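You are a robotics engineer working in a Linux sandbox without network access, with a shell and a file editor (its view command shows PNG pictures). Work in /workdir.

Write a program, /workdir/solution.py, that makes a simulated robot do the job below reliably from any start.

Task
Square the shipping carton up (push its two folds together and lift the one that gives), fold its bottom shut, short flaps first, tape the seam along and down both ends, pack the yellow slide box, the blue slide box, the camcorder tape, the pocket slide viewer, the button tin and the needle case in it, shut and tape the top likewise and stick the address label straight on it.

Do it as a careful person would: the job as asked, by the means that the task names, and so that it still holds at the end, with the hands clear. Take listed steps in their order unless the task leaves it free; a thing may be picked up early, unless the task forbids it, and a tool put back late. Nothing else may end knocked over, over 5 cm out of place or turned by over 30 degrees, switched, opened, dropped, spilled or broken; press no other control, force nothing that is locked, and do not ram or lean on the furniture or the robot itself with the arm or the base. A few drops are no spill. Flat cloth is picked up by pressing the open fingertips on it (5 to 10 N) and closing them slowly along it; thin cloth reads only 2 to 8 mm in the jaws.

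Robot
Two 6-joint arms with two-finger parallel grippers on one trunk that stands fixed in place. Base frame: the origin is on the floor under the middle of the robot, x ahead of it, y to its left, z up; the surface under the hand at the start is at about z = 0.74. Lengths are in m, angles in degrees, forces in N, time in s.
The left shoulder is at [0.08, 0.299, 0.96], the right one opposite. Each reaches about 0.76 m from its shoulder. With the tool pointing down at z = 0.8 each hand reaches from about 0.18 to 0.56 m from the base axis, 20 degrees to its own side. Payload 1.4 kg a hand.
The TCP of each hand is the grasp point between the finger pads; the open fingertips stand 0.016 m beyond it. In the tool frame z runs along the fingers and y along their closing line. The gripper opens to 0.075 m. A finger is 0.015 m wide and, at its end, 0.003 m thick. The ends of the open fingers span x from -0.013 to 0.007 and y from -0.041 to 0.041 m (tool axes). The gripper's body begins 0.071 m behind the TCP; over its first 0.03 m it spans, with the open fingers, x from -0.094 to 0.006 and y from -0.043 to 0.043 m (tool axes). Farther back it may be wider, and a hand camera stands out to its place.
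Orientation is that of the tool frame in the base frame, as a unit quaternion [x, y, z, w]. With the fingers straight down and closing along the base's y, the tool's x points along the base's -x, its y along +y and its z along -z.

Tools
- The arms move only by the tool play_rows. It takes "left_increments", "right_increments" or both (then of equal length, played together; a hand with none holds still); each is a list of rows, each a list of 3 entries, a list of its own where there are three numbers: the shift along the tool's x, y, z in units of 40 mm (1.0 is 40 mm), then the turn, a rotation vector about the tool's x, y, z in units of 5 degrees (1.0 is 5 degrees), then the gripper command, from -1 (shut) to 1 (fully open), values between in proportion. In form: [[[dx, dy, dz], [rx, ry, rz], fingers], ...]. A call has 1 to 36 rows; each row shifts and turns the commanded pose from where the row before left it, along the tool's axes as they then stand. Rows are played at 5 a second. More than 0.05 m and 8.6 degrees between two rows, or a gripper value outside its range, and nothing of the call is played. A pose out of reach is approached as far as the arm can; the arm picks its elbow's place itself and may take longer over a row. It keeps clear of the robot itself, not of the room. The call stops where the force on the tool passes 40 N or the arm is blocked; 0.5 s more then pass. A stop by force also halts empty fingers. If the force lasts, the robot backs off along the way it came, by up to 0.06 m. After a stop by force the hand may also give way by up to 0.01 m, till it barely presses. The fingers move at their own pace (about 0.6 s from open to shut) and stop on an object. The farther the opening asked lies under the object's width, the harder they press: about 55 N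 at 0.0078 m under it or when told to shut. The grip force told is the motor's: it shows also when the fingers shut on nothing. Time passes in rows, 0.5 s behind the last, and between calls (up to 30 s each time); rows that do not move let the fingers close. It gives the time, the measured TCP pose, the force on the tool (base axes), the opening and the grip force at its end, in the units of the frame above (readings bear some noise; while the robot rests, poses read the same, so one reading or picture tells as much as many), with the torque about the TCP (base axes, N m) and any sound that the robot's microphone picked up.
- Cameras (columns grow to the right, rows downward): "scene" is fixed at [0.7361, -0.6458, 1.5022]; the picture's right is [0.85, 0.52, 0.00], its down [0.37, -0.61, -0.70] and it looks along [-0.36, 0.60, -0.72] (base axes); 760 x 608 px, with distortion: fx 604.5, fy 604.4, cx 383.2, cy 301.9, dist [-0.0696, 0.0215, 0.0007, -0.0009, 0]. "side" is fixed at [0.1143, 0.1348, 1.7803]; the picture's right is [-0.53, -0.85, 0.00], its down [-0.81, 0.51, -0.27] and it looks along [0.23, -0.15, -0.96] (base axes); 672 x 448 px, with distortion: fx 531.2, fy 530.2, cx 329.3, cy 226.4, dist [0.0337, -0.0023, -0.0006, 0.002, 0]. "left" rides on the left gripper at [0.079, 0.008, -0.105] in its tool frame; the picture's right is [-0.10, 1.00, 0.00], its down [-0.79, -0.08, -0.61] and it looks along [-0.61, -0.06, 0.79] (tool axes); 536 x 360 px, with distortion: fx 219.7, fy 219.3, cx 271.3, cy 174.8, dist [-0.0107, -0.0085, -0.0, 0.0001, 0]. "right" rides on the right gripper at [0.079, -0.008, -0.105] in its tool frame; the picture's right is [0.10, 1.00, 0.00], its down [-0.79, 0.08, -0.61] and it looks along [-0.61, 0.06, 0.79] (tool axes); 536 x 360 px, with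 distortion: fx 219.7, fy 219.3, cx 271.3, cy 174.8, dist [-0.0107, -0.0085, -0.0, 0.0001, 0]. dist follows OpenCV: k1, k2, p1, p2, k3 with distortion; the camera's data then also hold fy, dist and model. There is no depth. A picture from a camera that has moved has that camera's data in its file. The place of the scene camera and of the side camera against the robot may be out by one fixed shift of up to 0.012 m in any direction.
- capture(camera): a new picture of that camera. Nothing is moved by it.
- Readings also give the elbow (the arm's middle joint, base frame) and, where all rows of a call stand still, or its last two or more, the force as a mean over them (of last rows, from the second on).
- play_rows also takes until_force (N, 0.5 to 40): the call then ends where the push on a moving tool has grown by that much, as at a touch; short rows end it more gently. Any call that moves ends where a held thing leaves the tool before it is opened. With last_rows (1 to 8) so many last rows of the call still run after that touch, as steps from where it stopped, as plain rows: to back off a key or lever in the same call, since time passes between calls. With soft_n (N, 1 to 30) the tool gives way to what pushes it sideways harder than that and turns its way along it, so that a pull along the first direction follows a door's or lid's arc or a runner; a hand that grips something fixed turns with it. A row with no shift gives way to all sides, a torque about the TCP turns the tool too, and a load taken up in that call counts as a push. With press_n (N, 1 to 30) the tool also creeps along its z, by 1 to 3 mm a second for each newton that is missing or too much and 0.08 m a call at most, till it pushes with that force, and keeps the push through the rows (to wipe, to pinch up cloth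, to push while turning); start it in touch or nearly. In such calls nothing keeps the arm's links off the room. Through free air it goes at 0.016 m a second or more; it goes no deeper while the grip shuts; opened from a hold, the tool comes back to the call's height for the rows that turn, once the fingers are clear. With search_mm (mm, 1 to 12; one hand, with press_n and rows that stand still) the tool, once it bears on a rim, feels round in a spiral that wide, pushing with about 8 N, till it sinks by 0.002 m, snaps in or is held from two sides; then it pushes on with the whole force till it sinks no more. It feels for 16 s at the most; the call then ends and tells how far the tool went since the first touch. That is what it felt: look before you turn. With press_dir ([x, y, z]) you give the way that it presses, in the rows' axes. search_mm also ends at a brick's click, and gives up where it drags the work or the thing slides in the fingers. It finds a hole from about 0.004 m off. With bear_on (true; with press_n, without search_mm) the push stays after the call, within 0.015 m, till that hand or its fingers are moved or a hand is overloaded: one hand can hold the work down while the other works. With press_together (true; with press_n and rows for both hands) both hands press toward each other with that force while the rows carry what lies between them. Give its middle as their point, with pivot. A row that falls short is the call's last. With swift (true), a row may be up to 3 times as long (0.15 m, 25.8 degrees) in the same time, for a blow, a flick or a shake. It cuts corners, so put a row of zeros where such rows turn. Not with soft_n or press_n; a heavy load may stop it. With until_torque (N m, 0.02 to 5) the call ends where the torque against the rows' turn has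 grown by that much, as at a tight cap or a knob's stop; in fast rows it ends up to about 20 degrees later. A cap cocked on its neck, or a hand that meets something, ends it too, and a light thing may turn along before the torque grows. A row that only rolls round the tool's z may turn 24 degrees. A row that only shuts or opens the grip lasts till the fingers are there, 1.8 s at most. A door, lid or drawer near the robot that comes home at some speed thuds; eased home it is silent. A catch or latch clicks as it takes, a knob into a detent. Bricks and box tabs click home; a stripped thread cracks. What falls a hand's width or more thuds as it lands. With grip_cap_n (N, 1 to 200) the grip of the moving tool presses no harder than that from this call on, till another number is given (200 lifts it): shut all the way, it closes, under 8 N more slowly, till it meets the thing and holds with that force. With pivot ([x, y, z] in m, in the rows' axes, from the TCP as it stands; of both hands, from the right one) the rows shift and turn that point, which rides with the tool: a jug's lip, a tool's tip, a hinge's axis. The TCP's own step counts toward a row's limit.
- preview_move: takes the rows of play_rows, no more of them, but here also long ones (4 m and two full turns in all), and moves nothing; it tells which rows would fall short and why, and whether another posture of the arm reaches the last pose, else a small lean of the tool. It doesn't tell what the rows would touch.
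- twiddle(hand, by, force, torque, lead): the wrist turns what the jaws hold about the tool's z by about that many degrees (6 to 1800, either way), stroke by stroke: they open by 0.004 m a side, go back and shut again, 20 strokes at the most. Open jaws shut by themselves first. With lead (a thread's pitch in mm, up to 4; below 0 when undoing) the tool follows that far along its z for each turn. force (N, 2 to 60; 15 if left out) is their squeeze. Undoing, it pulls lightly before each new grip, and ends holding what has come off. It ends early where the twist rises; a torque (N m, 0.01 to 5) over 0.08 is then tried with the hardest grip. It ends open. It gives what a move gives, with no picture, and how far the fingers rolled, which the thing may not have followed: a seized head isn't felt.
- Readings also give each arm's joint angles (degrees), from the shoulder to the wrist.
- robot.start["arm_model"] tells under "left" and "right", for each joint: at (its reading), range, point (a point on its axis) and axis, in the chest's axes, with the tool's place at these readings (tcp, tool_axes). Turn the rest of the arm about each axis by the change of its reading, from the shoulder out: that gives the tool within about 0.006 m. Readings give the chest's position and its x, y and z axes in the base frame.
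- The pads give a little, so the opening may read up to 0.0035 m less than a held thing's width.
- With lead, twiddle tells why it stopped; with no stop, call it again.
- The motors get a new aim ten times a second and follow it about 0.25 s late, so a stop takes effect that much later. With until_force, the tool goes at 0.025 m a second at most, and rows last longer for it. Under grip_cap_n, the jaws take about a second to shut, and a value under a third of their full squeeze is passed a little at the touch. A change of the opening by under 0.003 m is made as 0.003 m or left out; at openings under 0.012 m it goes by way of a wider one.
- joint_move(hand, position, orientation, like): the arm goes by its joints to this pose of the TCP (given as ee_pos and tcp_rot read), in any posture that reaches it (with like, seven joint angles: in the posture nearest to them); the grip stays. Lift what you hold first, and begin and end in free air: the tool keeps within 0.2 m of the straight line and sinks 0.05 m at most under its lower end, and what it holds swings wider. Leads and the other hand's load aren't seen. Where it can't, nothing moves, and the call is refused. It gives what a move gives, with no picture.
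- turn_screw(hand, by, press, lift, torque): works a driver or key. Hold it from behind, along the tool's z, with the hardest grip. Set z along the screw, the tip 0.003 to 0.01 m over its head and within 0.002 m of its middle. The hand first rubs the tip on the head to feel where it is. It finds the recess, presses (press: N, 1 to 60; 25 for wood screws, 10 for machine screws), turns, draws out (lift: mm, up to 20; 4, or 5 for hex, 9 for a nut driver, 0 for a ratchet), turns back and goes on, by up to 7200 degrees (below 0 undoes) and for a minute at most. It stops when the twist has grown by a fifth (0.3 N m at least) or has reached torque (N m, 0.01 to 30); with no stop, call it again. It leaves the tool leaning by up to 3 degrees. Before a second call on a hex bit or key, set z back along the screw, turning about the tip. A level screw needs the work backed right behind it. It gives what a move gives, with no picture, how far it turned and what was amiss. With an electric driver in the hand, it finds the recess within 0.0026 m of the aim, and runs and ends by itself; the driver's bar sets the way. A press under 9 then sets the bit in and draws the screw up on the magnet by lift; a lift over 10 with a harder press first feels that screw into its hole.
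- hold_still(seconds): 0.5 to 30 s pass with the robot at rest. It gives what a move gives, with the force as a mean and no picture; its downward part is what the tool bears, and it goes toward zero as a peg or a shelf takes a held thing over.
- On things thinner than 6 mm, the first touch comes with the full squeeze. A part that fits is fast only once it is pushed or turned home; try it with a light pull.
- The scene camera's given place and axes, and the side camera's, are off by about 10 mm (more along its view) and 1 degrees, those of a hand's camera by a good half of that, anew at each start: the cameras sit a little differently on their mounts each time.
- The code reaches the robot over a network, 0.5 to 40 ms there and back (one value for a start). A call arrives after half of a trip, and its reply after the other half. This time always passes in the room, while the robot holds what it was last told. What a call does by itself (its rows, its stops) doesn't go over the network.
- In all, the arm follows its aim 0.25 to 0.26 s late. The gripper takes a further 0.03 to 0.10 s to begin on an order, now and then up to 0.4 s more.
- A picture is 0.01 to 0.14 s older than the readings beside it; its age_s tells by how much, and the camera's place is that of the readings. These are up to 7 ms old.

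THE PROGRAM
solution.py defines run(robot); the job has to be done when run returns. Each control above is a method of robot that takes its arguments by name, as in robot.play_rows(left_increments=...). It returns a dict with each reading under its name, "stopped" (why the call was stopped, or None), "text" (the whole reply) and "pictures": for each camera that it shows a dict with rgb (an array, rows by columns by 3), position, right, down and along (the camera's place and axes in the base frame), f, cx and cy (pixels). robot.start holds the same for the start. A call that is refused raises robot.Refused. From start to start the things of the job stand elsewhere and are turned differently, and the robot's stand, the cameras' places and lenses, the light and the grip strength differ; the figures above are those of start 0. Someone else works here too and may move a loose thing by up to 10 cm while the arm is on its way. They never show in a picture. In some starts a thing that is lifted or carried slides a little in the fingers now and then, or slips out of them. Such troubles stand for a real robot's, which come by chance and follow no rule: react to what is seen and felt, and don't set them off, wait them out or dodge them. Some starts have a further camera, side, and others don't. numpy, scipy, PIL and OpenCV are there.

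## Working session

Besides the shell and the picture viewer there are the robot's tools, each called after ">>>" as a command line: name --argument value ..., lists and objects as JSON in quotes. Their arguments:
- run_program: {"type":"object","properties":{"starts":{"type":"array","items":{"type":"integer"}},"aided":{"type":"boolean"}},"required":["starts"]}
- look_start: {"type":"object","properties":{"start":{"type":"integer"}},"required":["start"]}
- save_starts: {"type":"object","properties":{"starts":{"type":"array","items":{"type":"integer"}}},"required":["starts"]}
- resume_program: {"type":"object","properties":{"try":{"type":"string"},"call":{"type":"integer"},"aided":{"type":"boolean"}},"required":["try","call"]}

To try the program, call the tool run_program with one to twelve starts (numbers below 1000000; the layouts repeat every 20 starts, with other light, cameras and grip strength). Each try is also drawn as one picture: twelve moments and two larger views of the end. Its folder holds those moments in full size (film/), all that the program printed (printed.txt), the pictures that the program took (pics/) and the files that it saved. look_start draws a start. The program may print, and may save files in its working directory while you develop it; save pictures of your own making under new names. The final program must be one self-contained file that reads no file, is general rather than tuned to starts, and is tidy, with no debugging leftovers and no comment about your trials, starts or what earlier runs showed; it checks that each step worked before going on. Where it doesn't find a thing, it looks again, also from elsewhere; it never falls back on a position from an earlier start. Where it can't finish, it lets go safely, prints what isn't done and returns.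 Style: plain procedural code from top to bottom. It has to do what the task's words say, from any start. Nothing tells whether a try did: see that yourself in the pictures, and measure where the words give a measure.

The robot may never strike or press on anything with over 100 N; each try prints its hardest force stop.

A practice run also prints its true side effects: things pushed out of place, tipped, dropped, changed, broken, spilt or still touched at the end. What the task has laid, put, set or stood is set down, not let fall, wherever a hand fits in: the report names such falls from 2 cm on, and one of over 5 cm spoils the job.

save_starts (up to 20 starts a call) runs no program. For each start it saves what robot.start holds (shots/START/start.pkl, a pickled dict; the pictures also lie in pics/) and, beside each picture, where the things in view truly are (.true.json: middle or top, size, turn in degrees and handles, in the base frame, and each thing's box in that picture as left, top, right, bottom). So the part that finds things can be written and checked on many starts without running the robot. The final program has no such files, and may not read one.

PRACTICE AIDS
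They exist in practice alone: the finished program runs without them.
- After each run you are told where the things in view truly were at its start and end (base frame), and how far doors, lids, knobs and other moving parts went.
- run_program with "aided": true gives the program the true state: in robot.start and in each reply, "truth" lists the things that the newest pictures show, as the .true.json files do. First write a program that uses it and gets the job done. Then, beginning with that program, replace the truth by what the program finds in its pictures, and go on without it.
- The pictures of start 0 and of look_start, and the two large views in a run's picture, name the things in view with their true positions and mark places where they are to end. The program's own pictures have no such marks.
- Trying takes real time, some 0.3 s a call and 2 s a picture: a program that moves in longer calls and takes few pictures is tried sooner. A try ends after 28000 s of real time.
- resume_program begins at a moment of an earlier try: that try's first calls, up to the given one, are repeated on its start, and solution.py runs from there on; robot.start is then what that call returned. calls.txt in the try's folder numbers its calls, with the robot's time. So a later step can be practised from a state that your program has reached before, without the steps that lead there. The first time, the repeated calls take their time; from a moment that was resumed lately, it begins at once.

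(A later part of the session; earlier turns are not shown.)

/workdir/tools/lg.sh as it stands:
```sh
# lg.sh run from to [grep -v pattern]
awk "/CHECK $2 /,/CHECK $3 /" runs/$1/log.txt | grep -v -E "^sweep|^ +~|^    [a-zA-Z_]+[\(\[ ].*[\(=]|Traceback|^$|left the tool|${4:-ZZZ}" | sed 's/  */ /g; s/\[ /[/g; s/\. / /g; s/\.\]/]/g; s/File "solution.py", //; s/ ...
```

>>> run_program --starts '[14,1,8,10]' --aided true

```text
start 14: the program ran to its end; ended at 928 s after 805 calls; force stops 0; side effects: none; picture: runs/068_start14/film.png
truly, at the start (base frame, m): shipping carton middle [0.313, 0.042, 0.751], turned -90.0 degrees; yellow slide box middle [0.533, 0.291, 0.762], turned 116.0 degrees; shipping carton inside top [0.271, 0.042, 0.827], turned -90.0 degrees; blue slide box middle [0.485, 0.381, 0.764], turned 169.0 degrees; camcorder tape middle [0.336, 0.228, 0.758], turned 0.0 degrees; pocket slide viewer middle [0.231, 0.227, 0.766], turned -90.0 degrees; button tin middle [0.268, 0.307, 0.762], turned -74.0 degrees; needle case middle [0.345, 0.374, 0.759], turned 103.0 degrees; address label middle [0.421, -0.457, 0.824], turned -90.0 degrees; shipping carton back bottom flap middle [0.227, -0.108, 0.76], turned to 0.0 degrees (shut 90.0, open 0.0); shipping carton back wall middle [0.314, -0.107, 0.76], turned to 178.0 degrees (shut 90.0, open 0.0); shipping carton front bottom flap middle [0.226, 0.042, 0.751], turned to 0.0 degrees (shut 90.0, open 0.0); packing board middle [0.343, -0.062, 0.744], turned -90.0 degrees; shipping carton left bottom flap middle [0.23, 0.077, 0.757], turned to 0.0 degrees (shut 90.0, open 0.0); shipping carton left wall middle [0.312, 0.078, 0.757], turned to 2.0 degrees (shut 90.0, open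 0.0); shipping carton right bottom flap middle [0.232, -0.143, 0.753], turned to -0.0 degrees (shut 90.0, open 0.0)
truly, at the end (base frame, m): shipping carton middle [0.497, -0.023, 0.799], turned -53.0 degrees; yellow slide box middle [0.46, -0.043, 0.769], turned 127.0 degrees; shipping carton inside top [0.435, -0.069, 0.757], turned -53.0 degrees; blue slide box middle [0.407, -0.089, 0.769], turned 127.0 degrees; pocket slide viewer middle [0.509, -0.093, 0.773], turned -52.0 degrees; button tin middle [0.451, -0.142, 0.769], turned 154.0 degrees; address label middle [0.444, -0.058, 0.849], turned 36.0 degrees; red tape gun middle [0.385, -0.31, 0.778], turned 3.0 degrees; shipping carton back top flap middle [0.404, -0.092, 0.847], turned to 90.1 degrees (shut 90.0, open 0.0); shipping carton back wall middle [0.374, -0.115, 0.799], turned to 90.2 degrees (shut 90.0, open 0.0); shipping carton right top flap middle [0.479, -0.128, 0.843], turned to 89.8 degrees (shut 90.0, open 0.0); label feeder middle [0.468, -0.46, 0.786], turned -88.0 degrees; shipping carton right wall middle [0.502, -0.159, 0.799], turned to 89.8 degrees (shut 90.0, open 0.0); shipping carton left top flap middle [0.391, -0.01, 0.843], turned to 89.8 degrees (shut 90.0, open 0.0); shipping carton front top flap middle [0.466, -0.046, 0.847], turned to 89.8 degrees (shut 90.0, open 0.0); shipping carton left wall middle [0.368, 0.021, 0.799], turned to 89.8 degrees (shut 90.0, open 0.0)
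truly, parts that move: shipping carton back bottom flap turns from 90 (shut) to 0 (open) degrees: 0 at the start, -10.5 to 90 on the way, 90 at the end; shipping carton back wall turns from 90 (shut) to 0 (open) degrees: 178 at the start, 45 to 178 on the way, 90.2 at the end; shipping carton front bottom flap turns from 90 (shut) to 0 (open) degrees: 0 at the start, -4.9 to 90.3 on the way, 90 at the end; shipping carton left bottom flap turns from 90 (shut) to 0 (open) degrees: 0 at the start, 0 to 106.3 on the way, 89.7 at the end; shipping carton left wall turns from 90 (shut) to 0 (open) degrees: 2 at the start, 2 to 135 on the way, 89.8 at the end; shipping carton right bottom flap turns from 90 (shut) to 0 (open) degrees: -0 at the start, -0 to 96.1 on the way, 89.7 at the end; shipping carton right wall turns from 90 (shut) to 0 (open) degrees: 2 at the start, 2 to 135 on the way, 89.8 at the end; shipping carton left top flap turns from 90 (shut) to 0 (open) degrees: 0 at the start, 0 to 108.4 on the way, 89.8 at the end

start 1: the program ran to its end; ended at 960 s after 814 calls; force stops 2, the hardest at 46 N; side effects: none; picture: runs/068_start1/film.png
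truly, at the start (base frame, m): shipping carton middle [0.305, 0.116, 0.751], turned -90.0 degrees; yellow slide box middle [0.44, 0.301, 0.764], turned 0.0 degrees; shipping carton inside top [0.263, 0.116, 0.827], turned -90.0 degrees; blue slide box middle [0.47, 0.415, 0.764], turned -111.0 degrees; camcorder tape middle [0.33, 0.301, 0.758], turned 0.0 degrees; pocket slide viewer middle [0.225, 0.301, 0.766], turned -90.0 degrees; button tin middle [0.225, 0.389, 0.762], turned -90.0 degrees; needle case middle [0.314, 0.428, 0.759], turned -31.0 degrees; address label middle [0.411, -0.384, 0.824], turned -90.0 degrees; shipping carton back wall middle [0.306, -0.034, 0.76], turned to 178.0 degrees (shut 90.0, open 0.0); shipping carton back bottom flap middle [0.219, -0.034, 0.76], turned to 0.0 degrees (shut 90.0, open 0.0); packing board middle [0.335, 0.011, 0.744], turned -90.0 degrees; shipping carton right wall middle [0.306, -0.069, 0.753], turned to 2.0 degrees (shut 90.0, open 0.0); shipping carton front bottom flap middle [0.219, 0.116, 0.751], turned to 0.0 degrees (shut 90.0, open 0.0); shipping carton right bottom flap middle [0.223, -0.069, 0.753], turned to -0.0 degrees (shut 90.0, open 0.0); shipping carton left wall middle [0.305, 0.151, 0.757], turned to 2.0 degrees (shut 90.0, open 0.0)
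truly, at the end (base frame, m): shipping carton middle [0.49, 0.01, 0.799], turned -49.0 degrees; yellow slide box middle [0.463, -0.02, 0.769], turned -51.0 degrees; shipping carton inside top [0.433, -0.041, 0.757], turned -49.0 degrees; blue slide box middle [0.408, -0.064, 0.769], turned 129.0 degrees; camcorder tape middle [0.451, -0.028, 0.793], turned -49.0 degrees; pocket slide viewer middle [0.508, -0.07, 0.773], turned 129.0 degrees; button tin middle [0.455, -0.118, 0.769], turned 104.0 degrees; needle case middle [0.413, -0.068, 0.794], turned -49.0 degrees; address label middle [0.448, -0.049, 0.849], turned 40.0 degrees; red tape gun middle [0.346, -0.241, 0.778], turned 4.0 degrees; label feeder middle [0.437, -0.384, 0.786], turned -90.0 degrees; shipping carton back top flap middle [0.408, -0.071, 0.847], turned to 90.3 degrees (shut 90.0, open 0.0); shipping carton back wall middle [0.379, -0.096, 0.799], turned to 92.5 degrees (shut 90.0, open 0.0); shipping carton right top flap middle [0.482, -0.099, 0.843], turned to 90.0 degrees (shut 90.0, open 0.0); shipping carton left top flap middle [0.387, 0.013, 0.843], turned to 90.0 degrees (shut 90.0, open 0.0); shipping carton left wall middle [0.361, 0.041, 0.799], turned to 87.5 degrees (shut 90.0, open 0.0)
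truly, parts that move: shipping carton back wall turns from 90 (shut) to 0 (open) degrees: 178 at the start, 45 to 178 on the way, 92.5 at the end; shipping carton back bottom flap turns from 90 (shut) to 0 (open) degrees: 0 at the start, -3.4 to 90 on the way, 90 at the end; shipping carton right wall turns from 90 (shut) to 0 (open) degrees: 2 at the start, 2 to 135 on the way, 87.5 at the end; shipping carton front bottom flap turns from 90 (shut) to 0 (open) degrees: 0 at the start, -5.1 to 90.3 on the way, 90 at the end; shipping carton right bottom flap turns from 90 (shut) to 0 (open) degrees: -0 at the start, -0 to 101.3 on the way, 89.7 at the end; shipping carton left wall turns from 90 (shut) to 0 (open) degrees: 2 at the start, 2 to 135 on the way, 87.5 at the end; shipping carton left bottom flap turns from 90 (shut) to 0 (open) degrees: 0 at the start, 0 to 109.6 on the way, 89.7 at the end; shipping carton left top flap turns from 90 (shut) to 0 (open) degrees: 0 at the start, 0 to 114.4 on the way, 90 at the end

start 8: the program ran to its end; ended at 813 s after 725 calls; force stops 1, the hardest at 74 N; side effects: keep carton back top is still touched; picture: runs/068_start8/film.png
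truly, at the start (base frame, m): shipping carton middle [0.314, -0.102, 0.751], turned -91.0 degrees; yellow slide box middle [0.517, 0.117, 0.764], turned -166.0 degrees; shipping carton inside top [0.272, -0.101, 0.827], turned -91.0 degrees; blue slide box middle [0.434, 0.268, 0.761], turned -17.0 degrees; camcorder tape middle [0.327, 0.241, 0.758], turned 96.0 degrees; pocket slide viewer middle [0.238, 0.084, 0.766], turned -91.0 degrees; button tin middle [0.254, 0.169, 0.762], turned 1.0 degrees; needle case middle [0.334, 0.078, 0.759], turned 13.0 degrees; address label middle [0.409, -0.604, 0.824], turned -91.0 degrees; shipping carton back wall middle [0.311, -0.252, 0.76], turned to 178.0 degrees (shut 90.0, open 0.0); shipping carton back top flap middle [0.398, -0.254, 0.76], turned to 0.0 degrees (shut 90.0, open 0.0); packing board middle [0.342, -0.208, 0.744], turned -91.0 degrees; shipping carton right wall middle [0.311, -0.287, 0.753], turned to 2.0 degrees (shut 90.0, open 0.0); shipping carton right top flap middle [0.393, -0.289, 0.753], turned to -0.0 degrees (shut 90.0, open 0.0); shipping carton back bottom flap middle [0.225, -0.25, 0.76], turned to 0.0 degrees (shut 90.0, open 0.0); shipping carton front top flap middle [0.4, -0.104, 0.751], turned to 0.0 degrees (shut 90.0, open 0.0)
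truly, at the end (base frame, m): shipping carton middle [0.496, 0.0, 0.799], turned -63.0 degrees; yellow slide box middle [0.468, -0.016, 0.769], turned 118.0 degrees; shipping carton inside top [0.428, -0.036, 0.757], turned -63.0 degrees; blue slide box middle [0.399, -0.031, 0.77], turned -70.0 degrees; camcorder tape middle [0.449, -0.003, 0.792], turned -65.0 degrees; pocket slide viewer middle [0.497, -0.092, 0.773], turned -63.0 degrees; button tin middle [0.434, -0.094, 0.769], turned 31.0 degrees; needle case middle [0.412, -0.048, 0.794], turned -68.0 degrees; address label middle [0.409, -0.604, 0.824], turned -91.0 degrees; shipping carton right top flap middle [0.462, -0.101, 0.844], turned to 89.4 degrees (shut 90.0, open 0.0); shipping carton back top flap middle [0.394, -0.054, 0.85], turned to 85.0 degrees (shut 90.0, open 0.0); shipping carton left top flap middle [0.394, 0.03, 0.844], turned to 89.4 degrees (shut 90.0, open 0.0); shipping carton right wall middle [0.479, -0.135, 0.799], turned to 89.9 degrees (shut 90.0, open 0.0); shipping carton back wall middle [0.36, -0.071, 0.799], turned to 90.1 degrees (shut 90.0, open 0.0); shipping carton front top flap middle [0.497, 0.0, 0.885], turned to -1.1 degrees (shut 90.0, open 0.0); shipping carton left wall middle [0.377, 0.064, 0.799], turned to 89.9 degrees (shut 90.0, open 0.0)
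truly, parts that move: shipping carton back wall turns from 90 (shut) to 0 (open) degrees: 178 at the start, 45 to 178 on the way, 90.1 at the end; shipping carton back top flap turns from 90 (shut) to 0 (open) degrees: 0 at the start, -5 to 86.2 on the way, 85 at the end; shipping carton right wall turns from 90 (shut) to 0 (open) degrees: 2 at the start, 2 to 135 on the way, 89.9 at the end; shipping carton right top flap turns from 90 (shut) to 0 (open) degrees: -0 at the start, -1.4 to 104.6 on the way, 89.4 at the end; shipping carton back bottom flap turns from 90 (shut) to 0 (open) degrees: 0 at the start, -4.9 to 90.3 on the way, 90 at the end; shipping carton front top flap turns from 90 (shut) to 0 (open) degrees: 0 at the start, -3.6 to 1.3 on the way, -1.1 at the end; shipping carton right bottom flap turns from 90 (shut) to 0 (open) degrees: -0 at the start, -0 to 97.3 on the way, 89.7 at the end; shipping carton left top flap turns from 90 (shut) to 0 (open) degrees: 0 at the start, 0 to 106 on the way, 89.4 at the end
FAILED folded2 the hand did not get hold of a flap

start 10: the program ran to its end; ended at 170 s after 132 calls; force stops 0; side effects: none; picture: runs/068_start10/film.png
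truly, at the start (base frame, m): shipping carton middle [0.308, 0.083, 0.751], turned -89.0 degrees; yellow slide box middle [0.495, -0.021, 0.764], turned -62.0 degrees; shipping carton inside top [0.266, 0.083, 0.827], turned -89.0 degrees; blue slide box middle [0.485, 0.115, 0.764], turned -86.0 degrees; camcorder tape middle [0.235, 0.454, 0.755], turned 84.0 degrees; pocket slide viewer middle [0.224, 0.267, 0.766], turned -89.0 degrees; button tin middle [0.223, 0.355, 0.762], turned -89.0 degrees; needle case middle [0.33, 0.381, 0.759], turned 10.0 degrees; address label middle [0.422, -0.415, 0.824], turned -89.0 degrees; shipping carton back bottom flap middle [0.224, -0.068, 0.76], turned to 0.0 degrees (shut 90.0, open 0.0); shipping carton back wall middle [0.31, -0.066, 0.76], turned to 178.0 degrees (shut 90.0, open 0.0); shipping carton front bottom flap middle [0.221, 0.082, 0.751], turned to 0.0 degrees (shut 90.0, open 0.0); packing board middle [0.34, -0.021, 0.744], turned -89.0 degrees; shipping carton right wall middle [0.311, -0.102, 0.753], turned to 2.0 degrees (shut 90.0, open 0.0); shipping carton left bottom flap middle [0.225, 0.117, 0.757], turned to 0.0 degrees (shut 90.0, open 0.0); shipping carton left wall middle [0.307, 0.119, 0.757], turned to 2.0 degrees (shut 90.0, open 0.0)
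truly, at the end (base frame, m): yellow slide box middle [0.41, 0.298, 0.764], turned -60.0 degrees; shipping carton inside top [0.266, 0.083, 0.827], turned -89.0 degrees; blue slide box middle [0.467, 0.418, 0.764], turned -86.0 degrees; camcorder tape middle [0.235, 0.454, 0.755], turned 84.0 degrees; pocket slide viewer middle [0.224, 0.267, 0.766], turned -89.0 degrees; needle case middle [0.33, 0.381, 0.759], turned 10.0 degrees; address label middle [0.422, -0.415, 0.824], turned -89.0 degrees; shipping carton front top flap middle [0.394, 0.085, 0.751], turned to 0.0 degrees (shut 90.0, open 0.0); shipping carton left top flap middle [0.389, 0.12, 0.757], turned to 0.0 degrees (shut 90.0, open 0.0); carton leaflet middle [0.664, 0.003, 0.873], turned -87.0 degrees; shipping carton left wall middle [0.307, 0.119, 0.757], turned to 2.0 degrees (shut 90.0, open 0.0); shipping carton back top flap middle [0.397, -0.065, 0.76], turned to 0.0 degrees (shut 90.0, open 0.0); packing board middle [0.34, -0.021, 0.744], turned -89.0 degrees; shipping carton right top flap middle [0.393, -0.1, 0.753], turned to -0.0 degrees (shut 90.0, open 0.0); shipping carton back wall middle [0.31, -0.066, 0.76], turned to 178.0 degrees (shut 90.0, open 0.0); shipping carton left bottom flap middle [0.225, 0.117, 0.757], turned to 0.0 degrees (shut 90.0, open 0.0)
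truly, parts that move: shipping carton back bottom flap turns from 90 (shut) to 0 (open) degrees: 0 at the start, 0 to 0 on the way, 0 at the end; shipping carton back wall turns from 90 (shut) to 0 (open) degrees: 178 at the start, 178 to 178 on the way, 178 at the end; shipping carton front bottom flap turns from 90 (shut) to 0 (open) degrees: 0 at the start, 0 to 0 on the way, 0 at the end; shipping carton right wall turns from 90 (shut) to 0 (open) degrees: 2 at the start, 2 to 2 on the way, 2 at the end; shipping carton left bottom flap turns from 90 (shut) to 0 (open) degrees: 0 at the start, 0 to 0 on the way, 0 at the end; shipping carton left wall turns from 90 (shut) to 0 (open) degrees: 2 at the start, 2 to 2 on the way, 2 at the end; shipping carton left top flap turns from 90 (shut) to 0 (open) degrees: 0 at the start, 0 to 0 on the way, 0 at the end; shipping carton front top flap turns from 90 (shut) to 0 (open) degrees: 0 at the start, 0 to 0 on the way, 0 at the end
FAILED clear the left arm cannot reach a pose on its way (joints [  -8.   79.  -76.   89.    8. -103.])
```

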